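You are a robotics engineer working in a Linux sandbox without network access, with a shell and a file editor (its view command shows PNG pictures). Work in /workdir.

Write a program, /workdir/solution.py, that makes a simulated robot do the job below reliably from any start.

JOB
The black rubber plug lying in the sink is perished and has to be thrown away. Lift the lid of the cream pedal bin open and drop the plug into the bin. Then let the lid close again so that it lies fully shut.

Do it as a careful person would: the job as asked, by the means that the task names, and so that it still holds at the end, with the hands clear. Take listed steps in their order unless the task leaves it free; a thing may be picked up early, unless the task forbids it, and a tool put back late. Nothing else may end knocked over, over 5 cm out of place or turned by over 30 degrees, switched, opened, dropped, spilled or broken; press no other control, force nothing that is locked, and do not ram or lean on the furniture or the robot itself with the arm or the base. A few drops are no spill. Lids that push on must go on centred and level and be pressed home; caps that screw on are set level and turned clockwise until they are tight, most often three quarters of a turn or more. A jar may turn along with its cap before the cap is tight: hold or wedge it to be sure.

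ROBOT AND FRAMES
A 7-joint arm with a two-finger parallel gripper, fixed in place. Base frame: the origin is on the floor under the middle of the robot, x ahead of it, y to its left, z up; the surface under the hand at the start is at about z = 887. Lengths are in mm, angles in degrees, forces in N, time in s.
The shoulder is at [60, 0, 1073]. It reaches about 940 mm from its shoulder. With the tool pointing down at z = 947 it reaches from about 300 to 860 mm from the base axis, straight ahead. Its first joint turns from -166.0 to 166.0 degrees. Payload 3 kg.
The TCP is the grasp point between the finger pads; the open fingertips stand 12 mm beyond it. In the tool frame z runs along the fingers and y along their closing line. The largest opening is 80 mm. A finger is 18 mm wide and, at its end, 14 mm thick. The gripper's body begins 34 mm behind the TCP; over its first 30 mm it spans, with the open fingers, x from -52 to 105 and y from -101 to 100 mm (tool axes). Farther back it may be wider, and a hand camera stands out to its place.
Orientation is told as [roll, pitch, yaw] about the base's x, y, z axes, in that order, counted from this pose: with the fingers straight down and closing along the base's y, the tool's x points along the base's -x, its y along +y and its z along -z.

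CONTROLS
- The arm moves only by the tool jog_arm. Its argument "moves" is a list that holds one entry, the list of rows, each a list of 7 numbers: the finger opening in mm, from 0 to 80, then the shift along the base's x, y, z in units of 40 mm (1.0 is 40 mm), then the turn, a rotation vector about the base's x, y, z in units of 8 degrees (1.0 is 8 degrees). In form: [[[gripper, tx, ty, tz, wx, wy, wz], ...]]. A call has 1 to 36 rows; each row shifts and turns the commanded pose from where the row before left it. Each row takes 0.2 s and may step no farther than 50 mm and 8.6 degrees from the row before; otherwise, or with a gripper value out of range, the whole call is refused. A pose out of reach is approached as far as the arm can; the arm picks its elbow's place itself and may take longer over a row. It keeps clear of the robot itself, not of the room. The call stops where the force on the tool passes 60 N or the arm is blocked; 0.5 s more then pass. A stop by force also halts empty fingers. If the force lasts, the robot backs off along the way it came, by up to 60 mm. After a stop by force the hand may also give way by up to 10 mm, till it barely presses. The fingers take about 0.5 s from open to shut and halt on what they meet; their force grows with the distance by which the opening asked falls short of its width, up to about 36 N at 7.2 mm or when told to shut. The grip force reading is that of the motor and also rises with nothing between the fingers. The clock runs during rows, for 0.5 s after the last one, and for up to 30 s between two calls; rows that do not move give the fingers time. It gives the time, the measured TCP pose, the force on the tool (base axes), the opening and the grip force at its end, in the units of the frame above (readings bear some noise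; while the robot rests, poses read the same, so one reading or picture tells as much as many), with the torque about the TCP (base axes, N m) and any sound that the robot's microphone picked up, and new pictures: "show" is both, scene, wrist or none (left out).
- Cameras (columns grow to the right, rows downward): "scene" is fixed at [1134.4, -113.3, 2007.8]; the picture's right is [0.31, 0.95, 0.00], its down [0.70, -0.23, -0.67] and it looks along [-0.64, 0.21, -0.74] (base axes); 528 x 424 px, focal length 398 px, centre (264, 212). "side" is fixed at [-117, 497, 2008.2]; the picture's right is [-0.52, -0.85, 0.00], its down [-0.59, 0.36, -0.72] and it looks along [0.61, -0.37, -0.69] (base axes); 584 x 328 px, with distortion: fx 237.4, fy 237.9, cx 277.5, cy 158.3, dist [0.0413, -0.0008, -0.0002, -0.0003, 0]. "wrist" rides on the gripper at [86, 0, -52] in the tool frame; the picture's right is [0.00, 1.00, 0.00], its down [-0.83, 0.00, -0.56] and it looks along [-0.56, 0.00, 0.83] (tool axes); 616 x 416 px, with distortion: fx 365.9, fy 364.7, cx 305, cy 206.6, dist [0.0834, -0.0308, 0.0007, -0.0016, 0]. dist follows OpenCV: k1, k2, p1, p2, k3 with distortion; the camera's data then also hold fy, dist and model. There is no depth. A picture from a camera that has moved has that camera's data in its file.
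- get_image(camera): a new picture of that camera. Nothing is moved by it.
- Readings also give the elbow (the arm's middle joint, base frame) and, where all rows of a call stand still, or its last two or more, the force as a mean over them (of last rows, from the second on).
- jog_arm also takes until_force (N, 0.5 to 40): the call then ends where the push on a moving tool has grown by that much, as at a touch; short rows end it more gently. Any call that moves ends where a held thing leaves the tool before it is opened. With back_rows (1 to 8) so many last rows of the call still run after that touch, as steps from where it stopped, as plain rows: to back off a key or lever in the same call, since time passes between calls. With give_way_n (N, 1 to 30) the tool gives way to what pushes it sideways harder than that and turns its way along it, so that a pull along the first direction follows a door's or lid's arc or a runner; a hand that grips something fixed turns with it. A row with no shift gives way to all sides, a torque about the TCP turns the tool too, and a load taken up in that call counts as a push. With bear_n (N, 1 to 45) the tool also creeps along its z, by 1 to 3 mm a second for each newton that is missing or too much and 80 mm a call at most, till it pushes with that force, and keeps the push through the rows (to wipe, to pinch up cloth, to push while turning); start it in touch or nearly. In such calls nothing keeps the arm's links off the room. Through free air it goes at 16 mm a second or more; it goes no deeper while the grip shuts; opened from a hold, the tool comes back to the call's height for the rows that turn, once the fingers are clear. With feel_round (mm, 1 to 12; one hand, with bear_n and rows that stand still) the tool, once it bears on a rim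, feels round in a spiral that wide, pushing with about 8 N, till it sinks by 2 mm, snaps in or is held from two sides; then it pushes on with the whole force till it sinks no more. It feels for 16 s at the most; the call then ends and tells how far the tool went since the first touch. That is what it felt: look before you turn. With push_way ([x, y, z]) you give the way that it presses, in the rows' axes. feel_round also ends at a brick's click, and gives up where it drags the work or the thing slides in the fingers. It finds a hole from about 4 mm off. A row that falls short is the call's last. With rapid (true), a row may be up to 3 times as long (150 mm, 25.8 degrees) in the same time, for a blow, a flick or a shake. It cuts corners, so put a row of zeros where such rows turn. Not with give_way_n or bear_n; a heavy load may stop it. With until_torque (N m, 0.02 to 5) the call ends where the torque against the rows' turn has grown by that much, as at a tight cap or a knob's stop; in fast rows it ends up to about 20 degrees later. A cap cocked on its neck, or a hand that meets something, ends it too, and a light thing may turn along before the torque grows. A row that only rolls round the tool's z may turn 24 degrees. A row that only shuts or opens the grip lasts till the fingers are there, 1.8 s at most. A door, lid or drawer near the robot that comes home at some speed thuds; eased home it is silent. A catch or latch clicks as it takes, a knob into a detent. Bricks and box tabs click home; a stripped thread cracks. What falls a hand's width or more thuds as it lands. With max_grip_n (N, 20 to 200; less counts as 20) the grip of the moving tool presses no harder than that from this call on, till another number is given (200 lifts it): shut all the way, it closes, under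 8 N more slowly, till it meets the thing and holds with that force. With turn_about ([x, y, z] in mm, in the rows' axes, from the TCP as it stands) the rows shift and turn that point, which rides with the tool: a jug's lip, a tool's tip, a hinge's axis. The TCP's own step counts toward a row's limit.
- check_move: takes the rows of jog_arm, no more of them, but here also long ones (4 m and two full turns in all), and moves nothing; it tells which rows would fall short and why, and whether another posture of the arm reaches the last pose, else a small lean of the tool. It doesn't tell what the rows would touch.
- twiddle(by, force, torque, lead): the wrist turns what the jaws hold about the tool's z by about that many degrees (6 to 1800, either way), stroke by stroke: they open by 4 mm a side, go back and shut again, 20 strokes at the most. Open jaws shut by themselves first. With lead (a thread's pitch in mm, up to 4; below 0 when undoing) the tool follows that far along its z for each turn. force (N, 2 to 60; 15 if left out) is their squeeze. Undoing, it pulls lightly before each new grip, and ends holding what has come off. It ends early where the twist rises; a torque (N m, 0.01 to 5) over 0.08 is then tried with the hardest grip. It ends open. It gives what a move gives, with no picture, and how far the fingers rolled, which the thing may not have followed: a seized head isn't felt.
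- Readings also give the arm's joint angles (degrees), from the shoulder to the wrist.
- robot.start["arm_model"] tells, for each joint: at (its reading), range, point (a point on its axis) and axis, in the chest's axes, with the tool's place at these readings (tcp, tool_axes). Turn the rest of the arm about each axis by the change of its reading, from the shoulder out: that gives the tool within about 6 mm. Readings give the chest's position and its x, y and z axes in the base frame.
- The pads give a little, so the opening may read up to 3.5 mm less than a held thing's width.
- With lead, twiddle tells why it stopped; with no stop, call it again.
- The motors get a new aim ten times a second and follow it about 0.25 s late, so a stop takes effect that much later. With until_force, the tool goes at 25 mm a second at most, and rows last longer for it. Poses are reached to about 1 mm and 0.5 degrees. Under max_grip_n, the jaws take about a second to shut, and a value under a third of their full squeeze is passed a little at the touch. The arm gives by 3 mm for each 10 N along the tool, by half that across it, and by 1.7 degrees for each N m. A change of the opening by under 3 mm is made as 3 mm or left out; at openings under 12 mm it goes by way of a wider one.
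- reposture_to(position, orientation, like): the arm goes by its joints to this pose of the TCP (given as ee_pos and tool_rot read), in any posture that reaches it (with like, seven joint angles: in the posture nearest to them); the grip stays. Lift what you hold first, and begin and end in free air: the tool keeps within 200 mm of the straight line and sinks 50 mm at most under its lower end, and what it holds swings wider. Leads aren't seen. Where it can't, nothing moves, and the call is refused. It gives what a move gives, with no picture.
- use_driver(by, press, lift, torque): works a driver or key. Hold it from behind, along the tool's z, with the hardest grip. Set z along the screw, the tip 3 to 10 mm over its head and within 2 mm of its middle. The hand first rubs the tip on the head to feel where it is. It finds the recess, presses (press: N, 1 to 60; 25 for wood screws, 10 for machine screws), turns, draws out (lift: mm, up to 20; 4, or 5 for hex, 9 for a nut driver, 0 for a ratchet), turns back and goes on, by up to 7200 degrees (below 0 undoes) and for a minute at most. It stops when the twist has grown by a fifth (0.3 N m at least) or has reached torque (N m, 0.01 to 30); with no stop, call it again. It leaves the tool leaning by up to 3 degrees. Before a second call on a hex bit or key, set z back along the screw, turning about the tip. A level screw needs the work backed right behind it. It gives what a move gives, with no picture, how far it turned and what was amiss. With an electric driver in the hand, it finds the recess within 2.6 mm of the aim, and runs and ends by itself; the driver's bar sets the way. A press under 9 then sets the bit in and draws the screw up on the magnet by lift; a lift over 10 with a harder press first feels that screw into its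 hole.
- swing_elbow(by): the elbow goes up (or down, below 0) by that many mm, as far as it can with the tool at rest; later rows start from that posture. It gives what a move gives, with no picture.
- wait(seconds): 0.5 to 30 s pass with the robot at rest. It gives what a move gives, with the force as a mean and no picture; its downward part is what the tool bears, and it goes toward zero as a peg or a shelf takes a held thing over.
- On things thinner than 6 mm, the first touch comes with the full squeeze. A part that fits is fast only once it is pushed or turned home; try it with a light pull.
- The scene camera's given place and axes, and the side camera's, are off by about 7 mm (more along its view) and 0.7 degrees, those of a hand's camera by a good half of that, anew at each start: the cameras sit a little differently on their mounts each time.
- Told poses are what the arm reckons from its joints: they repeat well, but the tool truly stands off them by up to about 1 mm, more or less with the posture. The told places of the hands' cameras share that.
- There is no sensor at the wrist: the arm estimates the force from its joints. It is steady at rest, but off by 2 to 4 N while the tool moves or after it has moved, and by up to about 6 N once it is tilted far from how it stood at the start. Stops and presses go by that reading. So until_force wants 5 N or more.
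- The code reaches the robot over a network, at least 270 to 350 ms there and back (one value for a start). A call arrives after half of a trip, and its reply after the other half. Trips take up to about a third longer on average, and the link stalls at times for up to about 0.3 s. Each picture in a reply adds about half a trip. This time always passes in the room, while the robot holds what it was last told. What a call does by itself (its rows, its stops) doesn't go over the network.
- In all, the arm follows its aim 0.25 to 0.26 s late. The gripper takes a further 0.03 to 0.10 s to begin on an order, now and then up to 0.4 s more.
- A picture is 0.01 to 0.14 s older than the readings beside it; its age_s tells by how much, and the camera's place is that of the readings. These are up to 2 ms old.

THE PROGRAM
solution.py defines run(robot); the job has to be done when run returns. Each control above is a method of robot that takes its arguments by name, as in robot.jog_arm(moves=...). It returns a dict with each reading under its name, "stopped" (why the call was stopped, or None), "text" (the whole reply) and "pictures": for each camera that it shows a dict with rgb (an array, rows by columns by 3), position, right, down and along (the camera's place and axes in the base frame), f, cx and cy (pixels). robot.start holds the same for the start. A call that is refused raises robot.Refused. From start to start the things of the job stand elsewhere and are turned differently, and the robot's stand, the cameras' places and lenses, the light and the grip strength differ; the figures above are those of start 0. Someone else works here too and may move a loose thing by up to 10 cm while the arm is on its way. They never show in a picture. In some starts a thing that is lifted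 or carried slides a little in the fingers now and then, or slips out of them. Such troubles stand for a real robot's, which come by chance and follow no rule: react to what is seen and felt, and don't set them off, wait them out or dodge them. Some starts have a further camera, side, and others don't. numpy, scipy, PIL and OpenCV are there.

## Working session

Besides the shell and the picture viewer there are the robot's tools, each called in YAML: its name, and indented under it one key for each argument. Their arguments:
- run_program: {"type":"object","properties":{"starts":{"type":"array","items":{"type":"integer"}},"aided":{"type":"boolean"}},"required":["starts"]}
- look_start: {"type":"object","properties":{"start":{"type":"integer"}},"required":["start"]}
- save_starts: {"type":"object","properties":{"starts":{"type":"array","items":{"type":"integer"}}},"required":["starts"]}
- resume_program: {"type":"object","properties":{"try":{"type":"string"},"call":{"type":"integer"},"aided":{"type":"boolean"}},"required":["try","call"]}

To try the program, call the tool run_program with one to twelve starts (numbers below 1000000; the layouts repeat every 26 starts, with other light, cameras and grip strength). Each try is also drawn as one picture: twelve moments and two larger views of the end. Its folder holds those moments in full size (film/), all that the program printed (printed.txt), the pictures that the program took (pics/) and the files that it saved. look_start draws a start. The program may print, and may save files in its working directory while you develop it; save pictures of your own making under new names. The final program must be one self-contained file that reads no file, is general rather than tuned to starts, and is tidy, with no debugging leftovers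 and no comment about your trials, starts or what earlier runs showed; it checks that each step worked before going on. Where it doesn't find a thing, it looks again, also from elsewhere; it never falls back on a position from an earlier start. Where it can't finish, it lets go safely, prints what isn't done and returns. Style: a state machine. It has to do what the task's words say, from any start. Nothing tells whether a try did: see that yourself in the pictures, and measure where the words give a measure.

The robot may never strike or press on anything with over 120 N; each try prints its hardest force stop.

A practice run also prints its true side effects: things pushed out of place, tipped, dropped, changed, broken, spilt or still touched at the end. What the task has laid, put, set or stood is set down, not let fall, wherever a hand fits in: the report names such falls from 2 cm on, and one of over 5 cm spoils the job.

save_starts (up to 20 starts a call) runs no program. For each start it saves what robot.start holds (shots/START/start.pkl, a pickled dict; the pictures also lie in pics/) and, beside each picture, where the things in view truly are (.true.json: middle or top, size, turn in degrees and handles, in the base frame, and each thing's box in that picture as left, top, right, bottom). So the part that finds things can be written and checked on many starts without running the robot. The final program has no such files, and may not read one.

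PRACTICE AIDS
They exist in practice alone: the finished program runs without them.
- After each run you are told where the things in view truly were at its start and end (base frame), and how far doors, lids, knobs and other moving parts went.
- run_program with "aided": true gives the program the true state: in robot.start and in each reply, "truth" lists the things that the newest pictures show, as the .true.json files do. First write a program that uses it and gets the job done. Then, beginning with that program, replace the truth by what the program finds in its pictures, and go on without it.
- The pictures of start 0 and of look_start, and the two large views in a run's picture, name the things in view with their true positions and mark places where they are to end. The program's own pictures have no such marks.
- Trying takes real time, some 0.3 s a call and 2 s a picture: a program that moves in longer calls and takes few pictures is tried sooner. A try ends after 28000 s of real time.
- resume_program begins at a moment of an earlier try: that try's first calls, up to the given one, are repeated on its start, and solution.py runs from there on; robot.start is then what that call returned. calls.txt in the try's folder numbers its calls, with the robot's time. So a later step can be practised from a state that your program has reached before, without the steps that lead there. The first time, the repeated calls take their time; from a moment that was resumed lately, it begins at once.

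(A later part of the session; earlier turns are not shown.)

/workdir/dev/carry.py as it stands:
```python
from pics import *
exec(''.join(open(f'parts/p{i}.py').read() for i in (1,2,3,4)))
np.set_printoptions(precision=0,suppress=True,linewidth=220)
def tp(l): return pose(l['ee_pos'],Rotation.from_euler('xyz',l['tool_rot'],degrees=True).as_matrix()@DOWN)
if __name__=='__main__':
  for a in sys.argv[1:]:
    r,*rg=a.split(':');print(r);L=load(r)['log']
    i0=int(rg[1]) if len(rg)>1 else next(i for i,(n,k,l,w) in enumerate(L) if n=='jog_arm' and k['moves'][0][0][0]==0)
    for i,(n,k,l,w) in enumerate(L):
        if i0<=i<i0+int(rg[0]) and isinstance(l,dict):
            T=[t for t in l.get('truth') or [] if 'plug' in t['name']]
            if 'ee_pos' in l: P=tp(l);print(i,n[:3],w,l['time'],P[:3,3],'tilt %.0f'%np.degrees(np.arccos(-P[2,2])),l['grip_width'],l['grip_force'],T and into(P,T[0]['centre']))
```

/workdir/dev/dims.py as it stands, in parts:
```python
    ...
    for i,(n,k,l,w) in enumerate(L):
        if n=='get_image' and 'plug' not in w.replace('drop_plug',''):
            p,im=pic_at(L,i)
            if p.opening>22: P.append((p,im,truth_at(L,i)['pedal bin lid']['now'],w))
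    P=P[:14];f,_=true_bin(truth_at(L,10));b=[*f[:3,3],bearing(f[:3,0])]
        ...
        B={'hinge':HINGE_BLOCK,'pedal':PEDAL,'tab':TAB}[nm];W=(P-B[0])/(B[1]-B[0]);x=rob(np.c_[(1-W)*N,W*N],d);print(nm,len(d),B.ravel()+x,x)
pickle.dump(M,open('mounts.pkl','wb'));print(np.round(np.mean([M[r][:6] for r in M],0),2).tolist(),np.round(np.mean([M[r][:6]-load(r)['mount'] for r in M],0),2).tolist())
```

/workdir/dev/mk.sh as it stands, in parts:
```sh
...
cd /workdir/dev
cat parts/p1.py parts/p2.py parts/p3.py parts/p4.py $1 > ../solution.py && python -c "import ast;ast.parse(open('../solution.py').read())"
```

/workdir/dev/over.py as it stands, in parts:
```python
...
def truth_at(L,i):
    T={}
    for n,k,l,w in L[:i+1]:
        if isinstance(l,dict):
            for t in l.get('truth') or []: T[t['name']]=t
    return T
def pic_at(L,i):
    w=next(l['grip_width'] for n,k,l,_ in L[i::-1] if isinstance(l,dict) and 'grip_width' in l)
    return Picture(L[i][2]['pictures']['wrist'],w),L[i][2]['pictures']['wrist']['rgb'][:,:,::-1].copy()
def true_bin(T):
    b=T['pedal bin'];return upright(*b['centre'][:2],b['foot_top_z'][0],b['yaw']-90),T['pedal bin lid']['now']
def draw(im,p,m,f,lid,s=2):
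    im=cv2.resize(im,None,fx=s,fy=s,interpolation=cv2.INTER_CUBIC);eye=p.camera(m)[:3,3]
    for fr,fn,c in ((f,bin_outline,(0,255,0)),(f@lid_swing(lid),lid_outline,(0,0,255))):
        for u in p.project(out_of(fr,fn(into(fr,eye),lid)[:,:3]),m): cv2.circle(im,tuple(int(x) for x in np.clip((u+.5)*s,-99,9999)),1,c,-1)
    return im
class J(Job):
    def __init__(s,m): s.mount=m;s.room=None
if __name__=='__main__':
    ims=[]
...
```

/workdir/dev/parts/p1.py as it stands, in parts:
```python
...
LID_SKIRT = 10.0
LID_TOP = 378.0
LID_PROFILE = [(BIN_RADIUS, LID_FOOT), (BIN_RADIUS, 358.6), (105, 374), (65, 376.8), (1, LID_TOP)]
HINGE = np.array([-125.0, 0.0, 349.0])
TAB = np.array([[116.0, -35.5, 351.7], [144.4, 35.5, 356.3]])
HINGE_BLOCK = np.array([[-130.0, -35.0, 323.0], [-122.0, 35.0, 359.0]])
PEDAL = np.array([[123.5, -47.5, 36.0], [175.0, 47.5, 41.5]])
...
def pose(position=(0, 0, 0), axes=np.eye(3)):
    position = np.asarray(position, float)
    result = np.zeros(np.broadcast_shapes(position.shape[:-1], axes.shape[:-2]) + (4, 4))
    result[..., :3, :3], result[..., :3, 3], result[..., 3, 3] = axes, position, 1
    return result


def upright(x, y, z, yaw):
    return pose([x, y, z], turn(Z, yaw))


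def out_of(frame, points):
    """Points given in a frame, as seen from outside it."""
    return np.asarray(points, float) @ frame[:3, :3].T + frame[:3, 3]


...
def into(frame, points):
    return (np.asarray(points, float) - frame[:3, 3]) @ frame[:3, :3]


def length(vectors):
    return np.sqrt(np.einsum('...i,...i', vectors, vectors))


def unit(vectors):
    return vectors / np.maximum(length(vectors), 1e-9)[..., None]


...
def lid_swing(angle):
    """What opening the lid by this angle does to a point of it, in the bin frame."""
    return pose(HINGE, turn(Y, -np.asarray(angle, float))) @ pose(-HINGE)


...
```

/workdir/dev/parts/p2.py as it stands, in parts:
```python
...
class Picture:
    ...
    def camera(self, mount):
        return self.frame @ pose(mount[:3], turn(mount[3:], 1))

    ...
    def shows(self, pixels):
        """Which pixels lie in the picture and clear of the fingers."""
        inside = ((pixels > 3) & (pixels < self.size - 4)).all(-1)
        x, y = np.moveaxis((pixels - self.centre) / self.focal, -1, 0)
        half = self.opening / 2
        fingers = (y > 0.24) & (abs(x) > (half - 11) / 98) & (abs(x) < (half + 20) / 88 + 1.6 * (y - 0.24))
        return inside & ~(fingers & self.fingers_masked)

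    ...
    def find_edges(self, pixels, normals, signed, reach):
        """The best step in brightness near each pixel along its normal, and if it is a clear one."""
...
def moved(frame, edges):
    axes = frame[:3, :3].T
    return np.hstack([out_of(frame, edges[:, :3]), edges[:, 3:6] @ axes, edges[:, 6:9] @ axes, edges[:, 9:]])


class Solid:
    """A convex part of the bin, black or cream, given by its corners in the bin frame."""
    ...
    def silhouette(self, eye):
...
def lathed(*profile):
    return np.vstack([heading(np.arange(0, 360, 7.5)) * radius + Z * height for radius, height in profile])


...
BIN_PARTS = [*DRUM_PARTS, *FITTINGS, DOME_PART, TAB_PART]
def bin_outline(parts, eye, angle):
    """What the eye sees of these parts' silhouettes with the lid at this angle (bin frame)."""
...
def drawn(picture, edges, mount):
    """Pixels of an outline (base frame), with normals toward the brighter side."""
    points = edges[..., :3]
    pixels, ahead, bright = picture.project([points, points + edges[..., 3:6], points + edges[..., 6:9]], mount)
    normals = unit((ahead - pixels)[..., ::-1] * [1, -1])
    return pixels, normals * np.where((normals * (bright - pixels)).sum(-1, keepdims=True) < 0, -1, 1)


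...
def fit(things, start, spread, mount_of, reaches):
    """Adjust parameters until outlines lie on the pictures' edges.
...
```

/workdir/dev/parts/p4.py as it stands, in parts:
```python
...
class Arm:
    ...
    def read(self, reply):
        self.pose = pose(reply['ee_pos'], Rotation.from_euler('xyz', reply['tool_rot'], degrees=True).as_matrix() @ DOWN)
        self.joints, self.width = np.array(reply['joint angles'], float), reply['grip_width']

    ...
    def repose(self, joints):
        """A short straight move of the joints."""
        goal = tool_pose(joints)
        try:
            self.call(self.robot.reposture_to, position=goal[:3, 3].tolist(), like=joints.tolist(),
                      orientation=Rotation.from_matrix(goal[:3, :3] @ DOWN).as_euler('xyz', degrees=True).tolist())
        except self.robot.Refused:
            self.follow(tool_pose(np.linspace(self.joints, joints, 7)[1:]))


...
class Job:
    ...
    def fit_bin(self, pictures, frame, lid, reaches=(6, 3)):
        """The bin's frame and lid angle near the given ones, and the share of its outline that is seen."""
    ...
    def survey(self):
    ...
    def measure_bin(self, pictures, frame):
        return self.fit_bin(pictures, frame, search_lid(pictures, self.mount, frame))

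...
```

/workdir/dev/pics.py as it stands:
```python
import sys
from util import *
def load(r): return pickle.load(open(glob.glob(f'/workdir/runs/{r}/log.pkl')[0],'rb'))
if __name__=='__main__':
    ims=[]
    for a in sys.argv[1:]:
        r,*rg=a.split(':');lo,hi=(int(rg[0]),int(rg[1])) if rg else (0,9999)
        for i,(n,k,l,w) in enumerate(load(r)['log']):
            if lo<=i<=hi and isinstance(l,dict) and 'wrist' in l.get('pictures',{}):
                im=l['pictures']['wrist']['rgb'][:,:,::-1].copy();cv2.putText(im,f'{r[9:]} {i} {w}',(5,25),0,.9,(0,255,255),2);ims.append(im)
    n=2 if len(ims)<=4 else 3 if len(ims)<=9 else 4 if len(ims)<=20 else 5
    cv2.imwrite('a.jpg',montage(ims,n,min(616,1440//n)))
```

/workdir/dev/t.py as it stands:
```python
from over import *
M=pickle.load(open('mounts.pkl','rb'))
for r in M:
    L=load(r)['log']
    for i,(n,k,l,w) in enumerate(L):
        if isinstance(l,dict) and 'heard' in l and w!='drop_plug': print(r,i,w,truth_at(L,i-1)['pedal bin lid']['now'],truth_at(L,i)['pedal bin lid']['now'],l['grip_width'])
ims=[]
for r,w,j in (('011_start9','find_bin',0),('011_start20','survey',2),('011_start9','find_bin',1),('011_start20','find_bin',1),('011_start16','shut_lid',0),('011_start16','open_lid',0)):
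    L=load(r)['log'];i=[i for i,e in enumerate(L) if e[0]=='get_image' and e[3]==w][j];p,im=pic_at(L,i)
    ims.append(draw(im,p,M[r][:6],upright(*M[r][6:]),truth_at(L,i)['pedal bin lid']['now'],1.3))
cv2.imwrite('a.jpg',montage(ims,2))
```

View /workdir/dev/a.jpg

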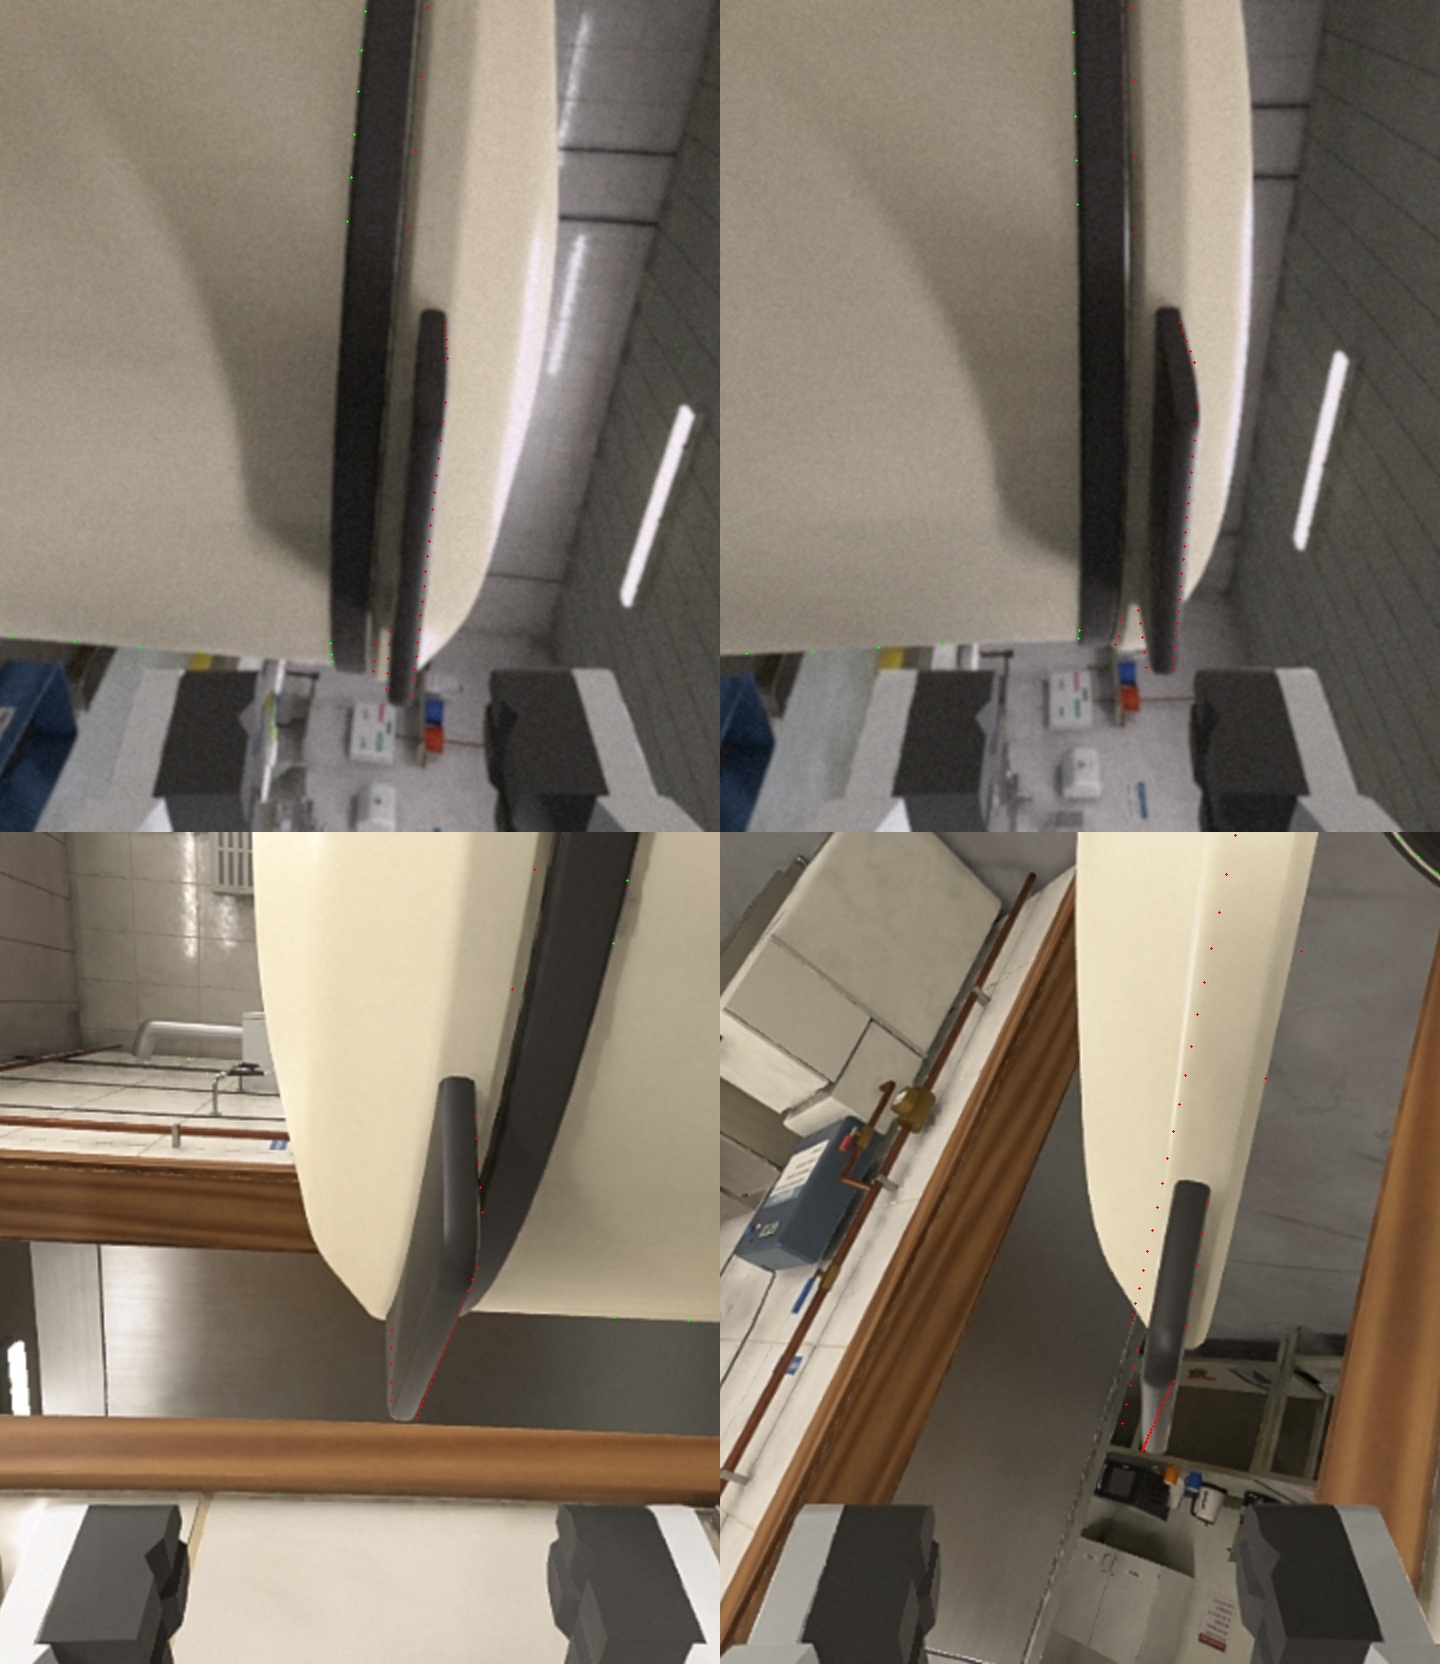

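```bash
cd /workdir/dev && python - <<'E'
s=open('over.py').read()
a=s.index('    for fr,fn,c in');b=s.index('    return im')
s=s[:a]+'''    e=moved(f,bin_outline(BIN_PARTS,into(f,eye),lid));px,nr=drawn(p,e,m);fd,ok=p.find_edges(px,nr,e[:,9]>0,3);ok&=length(fd-px)<1.5
    for u,g in zip(px,ok): cv2.circle(im,tuple(int(x) for x in np.clip((u+.5)*s,-99,9999)),1,(0,200,0) if g else (0,0,255),-1)
'''+s[b:]
open('over.py','w').write(s)
E
python t.py >/dev/null
```

```text
(no output)
```

View /workdir/dev/a.jpg

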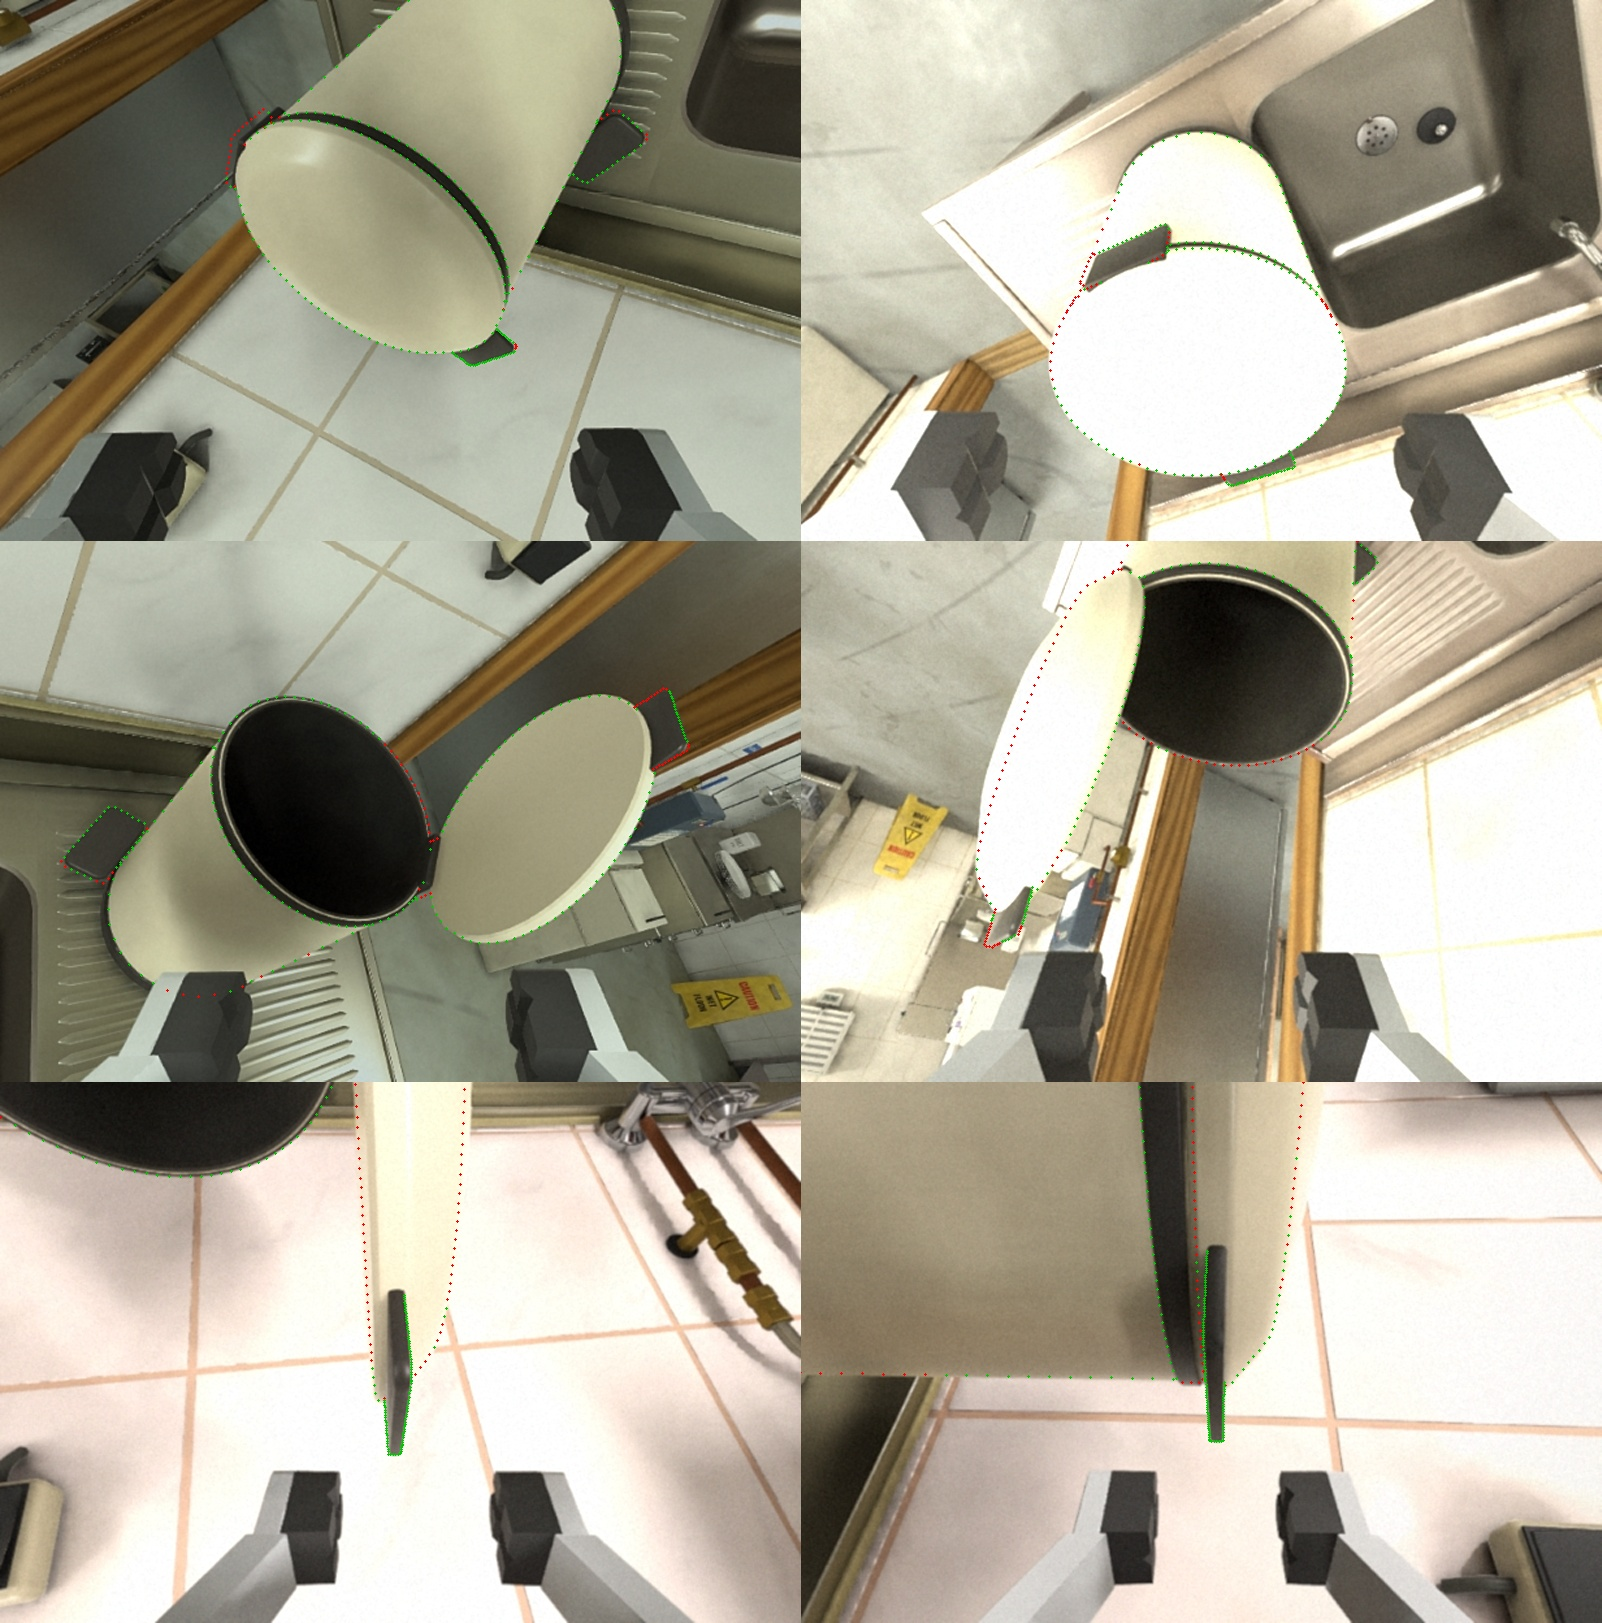

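```bash
cd /workdir/dev && python - <<'E'
s=open('parts/p1.py').read()
s=s.replace("(105, 374), (65, 376.8)","(105, 374), (62, 385)").replace("LID_TOP = 378.0","LID_TOP = 389.0")
s=s.replace("[[-130.0, -35.0, 323.0], [-122.0, 35.0, 359.0]]","[[-127.5, -35.0, 318.0], [-119.0, 35.0, 359.0]]")
open('parts/p1.py','w').write(s)
E
OMP_NUM_THREADS=1 python dims.py $(ls ../runs | grep ^011) 010_start0 010_start13 010_start19 | tail -7
cat > eval.py <<'E'
from over import *
import time
np.set_printoptions(precision=1,suppress=True,linewidth=220,sign=' ',floatmode='fixed')
M=pickle.load(open('mounts.pkl','rb'))
class FakeArm:
    def __init__(s,P,l): s.P=P;s.pose=tp(l);s.joints=None
    def follow(s,*a,**k): pass
    def picture(s): return s.P.pop(0)
def taberr(f,l,F,A):
    t=[144,0,354];return into(F@lid_swing(A),out_of(f@lid_swing(l),t))-t
def replay(r):
    L=load(r)['log'];I=lambda w:[i for i,e in enumerate(L) if e[0]=='get_image' and e[3]==w]
    j=J(None);j.overview=[pic_at(L,0)[0]];j.arm=FakeArm([pic_at(L,i)[0] for i in I('survey')],L[0][2]);j.survey()
    return L,I,j
if __name__=='__main__':
  for r in sys.argv[1:]:
    t=time.time();L,I,j=replay(r);F=upright(*M[r][6:]) if r in M else true_bin(truth_at(L,10))[0]
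    print(r[9:],'%.0fs'%(time.time()-t),taberr(j.room.bin,j.room.lid,F,0),'dm',j.mount-M[r][:6] if r in M else '')
    for i,e in enumerate(L):
        if e[0]!='get_image' or e[3] not in('find_bin','open_lid','shut_lid','drop_plug'):continue
        if e[3]!='find_bin' and L[i-1][0]!='reposture_to':continue
        p,_=pic_at(L,i);A=truth_at(L,i)['pedal bin lid']['now']
        if e[3]=='find_bin': f,l,sh=j.measure_bin([p],j.room.bin);j.room.bin,j.room.lid=f,l
        else: f,l,sh=j.fit_bin([p],j.room.bin,j.room.lid,(12,6,3))
        print('   ',e[3][0],str(taberr(f,l,F,A)).replace(' ',''' ''').replace('  ',' '),'%.1f %.2f'%(l-A,sh),end='')
    print()
E
export OMP_NUM_THREADS=1; python eval.py 011_start{1,2,3,5,9} > o0.txt & python eval.py 011_start{12,14,16,20,21} > o1.txt; wait; cat o0.txt o1.txt
```

```text
body 2842 [25.8, 337.9] dr [-0.1  0.1] dz [0.2 0. ]
collar 5677 [337.9, 346.0] dr [-0.3  0.4] dz [-0.  -0.6]
hinge 461 [-124.6  -34.6  312.5 -116.9   34.8  359.1] [ 2.9  0.4 -5.5  2.1 -0.2  0.1]
pedal 1646 [123.4 -47.6  36.8 174.8  47.3  40.8] [-0.1 -0.1  0.8 -0.2 -0.2 -0.7]
dome 7597 [349.0, 358.6, 374, 385, 389.0] dr [ 0.2  0.4  1.3 -6.5  0.1] dz [-0.3 -0.7 -0.5  2.1  2.7]
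tab 8367 [ 63.9 -35.4 351.7 144.2  35.5 356.2] [-52.1   0.1  -0.   -0.2  -0.   -0.1]
[-0.72, -0.02, -0.34, -0.06, 0.14, 0.04] [-0.39, -0.34, 0.49, -0.15, 0.16, -0.05]
1 7s [ 0.6 -0.0 -0.7] dm [ 0.2  0.2  0.5  0.1 -0.0 -0.1]
    f [-0.5 -1.1 -0.9] -0.0 0.88    o [ 1.3 2.7 -0.3] -0.1 0.77    f [-0.8 0.3 0.5] -0.0 0.91    d [-3.8 -1.1 -7.4] -2.2 0.76    f [-0.3 0.3 -0.5] -0.2 0.90    s [ 2.4 4.6 -0.6] 0.1 0.83    f [-1.0 -0.6 -0.2] -0.1 0.88
2 6s [ 4.3  2.1  2.6] dm [ 0.9  1.4 -1.0  0.6 -0.4  0.1]
    f [ 3.1 1.2 -0.1] 0.8 0.77    o [ 3.8 -2.3 -0.3] -0.1 0.83    f [-2.3 3.9 0.8] 0.4 0.84    d [-2.8 2.8 -3.6] -0.5 0.78    f [-2.0 2.1 -6.1] -0.6 0.86    s [-1.1 5.8 -5.2] -0.3 0.33    f [ 0.7 0.7 -1.1] 0.3 0.84
3 6s [ 1.5  5.0  2.1] dm [ 1.0  1.0 -0.8  0.3 -0.4  0.1]
    f [-0.0 1.4 -0.3] -0.1 0.84    o [ 2.5 3.6 -0.0] -0.1 0.80    f [ 0.6 3.3 0.8] -0.1 0.90    d [-3.1 0.6 2.4] 0.1 0.72    f [ 0.0 3.4 -3.0] -0.6 0.88    s [ 0.4 -0.3 0.2] 1.0 0.58    f [-0.5 1.3 -0.6] -0.0 0.87
5 7s [ 0.4  1.2  0.4] dm [ 1.4  0.7 -1.1  0.3 -0.4  0.1]
    f [ 0.3 0.6 -0.5] -0.0 0.81    o [ 2.5 3.7 -0.6] -0.1 0.77    f [ 0.9 2.9 0.1] -0.2 0.82    d [-2.7 1.7 -4.1] -1.1 0.73    f [-1.1 3.1 -4.0] -0.6 0.80    s [-0.1 2.6 -1.9] 1.0 0.62    f [-0.2 1.0 -0.6] -0.1 0.85
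9 6s [-0.8  1.0 -0.8] dm [-0.0  0.4 -0.3  0.2  0.1 -0.0]
    f [-0.5 0.9 -1.3] -0.3 0.87    o [ 1.7 3.9 0.8] 0.0 0.76    f [ 0.4 -2.0 1.2] 0.4 0.79    d [-2.2 -3.2 -0.4] 0.2 0.88    f [ 0.2 -0.2 1.3] -0.0 0.86    s [ 2.3 4.0 -0.1] 0.4 0.75    f [ 0.9 -1.1 0.4] -0.1 0.88
12 6s [-0.6  2.7 -0.6] dm [-0.6  0.2 -0.3 -0.0  0.0 -0.1]
    f [ 0.0 2.0 0.0] -0.1 0.89    o [ 2.6 -2.7 -0.8] -0.0 0.79    f [ 0.2 -0.3 -1.6] -0.3 0.72    d [-3.2 -0.1 12.5] 2.4 0.75    f [ 0.4 -0.5 -4.1] -0.9 0.80    s [ 1.0 6.7 0.0] -0.0 0.88    f [-0.1 1.6 -0.4] -0.1 0.80
14 6s [-0.2  0.0  0.5] dm [ 0.6  0.3 -0.7 -0.0 -0.2  0.1]
    f [-0.3 -0.0 0.2] -0.0 0.88    o [ 3.2 -4.4 -0.4] -0.0 0.81    f [ 0.1 0.3 -4.1] -1.1 0.73    d [-3.2 0.3 -5.6] -1.7 0.75    f [ 1.4 1.3 -3.4] -0.7 0.87    s [ 1.5 3.4 -1.8] 0.1 0.71    f [-0.3 -0.7 0.1] -0.1 0.82
16 7s [ 1.2 -4.8 -2.9] dm [ 0.5 -0.4  0.4  0.2 -0.3  0.2]
    f [ 0.3 -3.2 -1.9] -0.2 0.77    o [-4.0 6.6 -0.5] 0.1 0.77    f [-2.8 0.6 -0.9] 0.2 0.86    d [-4.1 -0.5 6.3] 1.5 0.64    f [ 0.3 3.1 0.8] 0.1 0.89    s [-0.2 -3.6 -0.5] -0.3 0.72    f [-1.1 -3.8 -1.1] -0.2 0.73
20 7s [-0.6  0.3  1.6] dm [-0.4 -0.1 -0.7 -0.0  0.1 -0.2]
    f [ 0.5 0.9 -0.3] -0.2 0.80    o [-0.6 -0.8 -0.0] -0.0 0.76    f [ 2.0 1.4 -0.1] -0.3 0.72    d [-2.4 -3.8 -6.7] -1.3 0.89    f [-239.0  1.3 -271.3] -85.0 0.49    s [-240.6  7.4 -264.8] -85.2 0.60    f [-0.6 2.0 1.1] -0.4 0.74
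21 6s [-1.3  2.4 -0.5] dm [-0.3  0.7 -0.6  0.0 -0.0 -0.1]
    f [ 0.1 1.3 0.5] -0.0 0.85    o [ 1.4 -2.5 -0.2] 0.0 0.85    f [ 0.7 0.1 -0.3] 0.0 0.80    d [-2.6 -0.5 2.5] 0.3 0.64    f [ 0.6 -0.3 -16.7] -3.5 0.73    s [ 1.0 -3.9 -17.5] -3.6 0.27    f [ 0.0 1.6 -0.2] -0.0 0.80
```

```bash
cd /workdir/dev && for r in 011_start{1,2,3,5,9,12,14,16,20,21} 010_start0; do echo -n "$r "; grep -h "plug \[" ../runs/$r/notes.txt | sed 's/.*plug //; s/ up 1.00 share//; s/ score.*//; s/  */ /g' | tr '\n' ' '; grep -h "plug \[" ../runs/$r/notes.txt | head -1 | sed 's/.*score/S/'; done; python pics.py 011_start12:30:50 011_start16:30:52 010_start0:25:52
```

```text
011_start1 [-0.2 -0.4 -1.6] 1.00 [ 0.2 -0.5 2.4] 1.00 [ 0.2 -0.6 2.4] 0.65 [-0.1 0. 0.2] 0.69 S 0.99
011_start2 [ 0.1 -1.9 -4.9] 1.00 [ 0.1 -2.3 0.4] 1.00 [-0.3 -1. 1.2] 1.00 [-0.5 -0.3 0.2] 0.80 S 1.00
011_start3 [ 3.8 -0.3 -2.2] 1.00 [ 0.3 -0.7 2.8] 0.97 [-0.5 -1.2 1.6] 0.52 [-0. -0.1 0.2] 0.61 S 0.98
011_start5 [ 2.1 -3.3 -2.6] 1.00 [-0.6 -1.5 2.6] 1.00 [-0.8 -0.9 2.8] 1.00 [-0.4 -0.2 -0.1] 0.70 S 1.00
011_start9 [ 2.5 -1.8 0.9] 1.00 [ 1.3 -0.8 3. ] 0.94 [ 1.1 -0. 3.9] 0.65 [0.9 0.1 1.1] 0.26 S 0.94
011_start12 [-0.2 -0.9 -1.2] 1.00 [ 0.4 -1.1 2. ] 1.00 [51. 3. 0.] 0.00 [-0.8 -0.5 -0.2] 1.00 [ 0. -0.1 1.4] 1.00 [0.5 0.1 2.2] 1.00 [0.3 0.1 0.7] 0.85 S 1.00
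011_start14 [2. 0.9 0. ] 1.00 [ 0.7 -0.5 3.1] 1.00 [ 0.1 -1.6 4.1] 0.92 [ 0.1 -0.4 0.2] 0.84 S 1.00
011_start16 [-1.8 -0.2 -3.6] 1.00 [0.8 0.9 2.1] 1.00 [76. 21. 0.] 0.00 [ 1.2 3.4 -2. ] 1.00 [2.6 1. 4.7] 1.00 [ 2.7 -0.3 2.6] 0.17 [ 0.3 1.2 -0.2] 0.30 S 1.00
011_start20 [-0.1 0.6 -3.1] 1.00 [ 0.4 -0.2 2.5] 1.00 [ 0.4 -1. 3.4] 0.69 [-0.1 0.4 0. ] 0.71 S 1.00
011_start21 [ 0.5 0.3 -1.2] 1.00 [ 0.7 -0.5 1.5] 1.00 [ 1. -0.6 2.6] 1.00 [ 0.9 -0.6 -0.4] 0.75 S 1.00
010_start0 [ 2.6 0.3 -2.3] 1.00 [1.4 0.5 2.3] 1.00 [ 0.1 -0.3 4.5] 0.94 [-0.2 -1.9 5.6] 0.39 [ 3.2 0.5 -1.1] 1.00 [1.1 0.4 2.9] 1.00 [ 0.6 -0.3 4.7] 0.90 [-0.6 -2.8 6.4] 0.46 [ 3.2 0.4 -0.8] 1.00 [1.2 0.3 2.8] 1.00 [ 0.4 -0.4 4.6] 0.85 [ 0.1 -0.1 2.1] 0.68 S 1.00
```

View /workdir/dev/a.jpg

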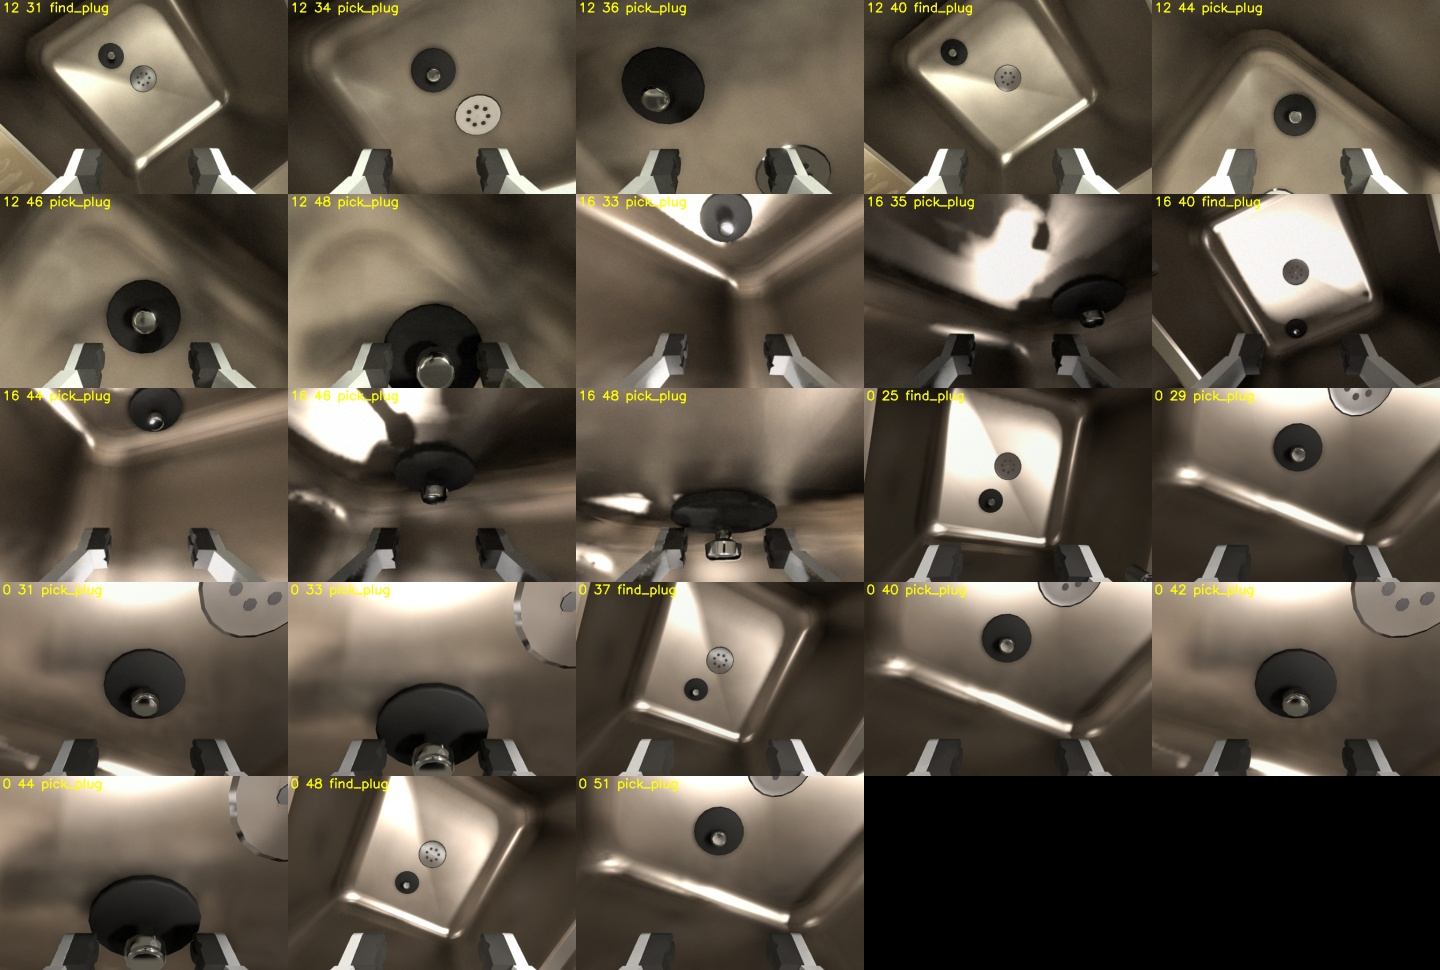

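```bash
cd /workdir/dev && cat > t.py <<'E'
from over import *
M=pickle.load(open('mounts.pkl','rb'))
prof=np.array([(33,0.),(33,3.5),(12,9)])
for it in range(4):
  S=Solid(lathed(*prof),True,spacing=.6);E=[]
  for r in M:
    L=load(r)['log'];m=M[r][:6]
    I=[i for i,e in enumerate(L) if e[0]=='get_image' and e[3] in('find_plug','pick_plug')][-4:];T=truth_at(L,I[-1])['sink plug'];pl=[*T['centre'][:2],T['foot_top_z'][0]]
    P=[pic_at(L,i)[0] for i in I]
    v,c=fit([(p,pose,S.silhouette) for p in P],pl,[.5,.5,.05],lambda v:m,(8,4))
    for p in P:
        e=S.silhouette(p.camera(m)[:3,3]-v);px,nr=drawn(p,moved(pose(v),e),m);fd,ok=p.find_edges(px,nr,e[:,9]>0,6);ok&=p.shows(px)
        d=((fd-px)*nr).sum(1)*into(p.camera(m),e[:,:3]+v)[:,2]/365;E.append(np.c_[e[:,:3],e[:,6:9],d][ok])
    if it==3: print(r,(c[:,0]/c[:,1]).round(2).tolist())
  E=np.vstack(E);P,N,d=E[:,:3],E[:,3:6],E[:,6];rad=(unit(P*[1,1,0])*N).sum(1)
  W=np.stack([np.interp(P[:,2],prof[:,1],w) for w in np.eye(3)],1);A=np.c_[W*rad[:,None],W*N[:,2:]]
  x=least_squares(lambda x:np.r_[A@x-d,.5*x],np.zeros(6),loss='cauchy',f_scale=.5).x
  prof=prof+x.reshape(2,3).T;print(prof.round(1).tolist())
E
OMP_NUM_THREADS=1 python t.py
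```

```text
[[33.2, 0.5], [33.0, 4.1], [12.0, 9.0]]
[[33.3, 0.8], [32.9, 4.5], [12.0, 9.0]]
[[33.3, 0.9], [32.7, 4.9], [12.0, 9.0]]
011_start1 [1.0, 1.0, 0.82, 0.75]
011_start12 [1.0, 1.0, 1.0, 0.97]
011_start14 [1.0, 1.0, 1.0, 0.73]
011_start16 [1.0, 0.88, 0.12, 0.33]
011_start2 [0.78, 1.0, 1.0, 0.96]
011_start20 [0.74, 0.96, 0.87, 0.81]
011_start21 [1.0, 1.0, 0.99, 1.0]
011_start3 [1.0, 0.98, 0.71, 0.5]
011_start5 [1.0, 1.0, 1.0, 0.96]
011_start9 [0.9, 0.99, 0.36, 0.26]
010_start0 [1.0, 1.0, 0.98, 0.77]
010_start13 [0.8, 0.99, 1.0, 0.98]
010_start19 [0.98, 0.96, 0.97, 0.76]
[[33.3, 1.1], [32.6, 5.2], [12.0, 9.0]]
```

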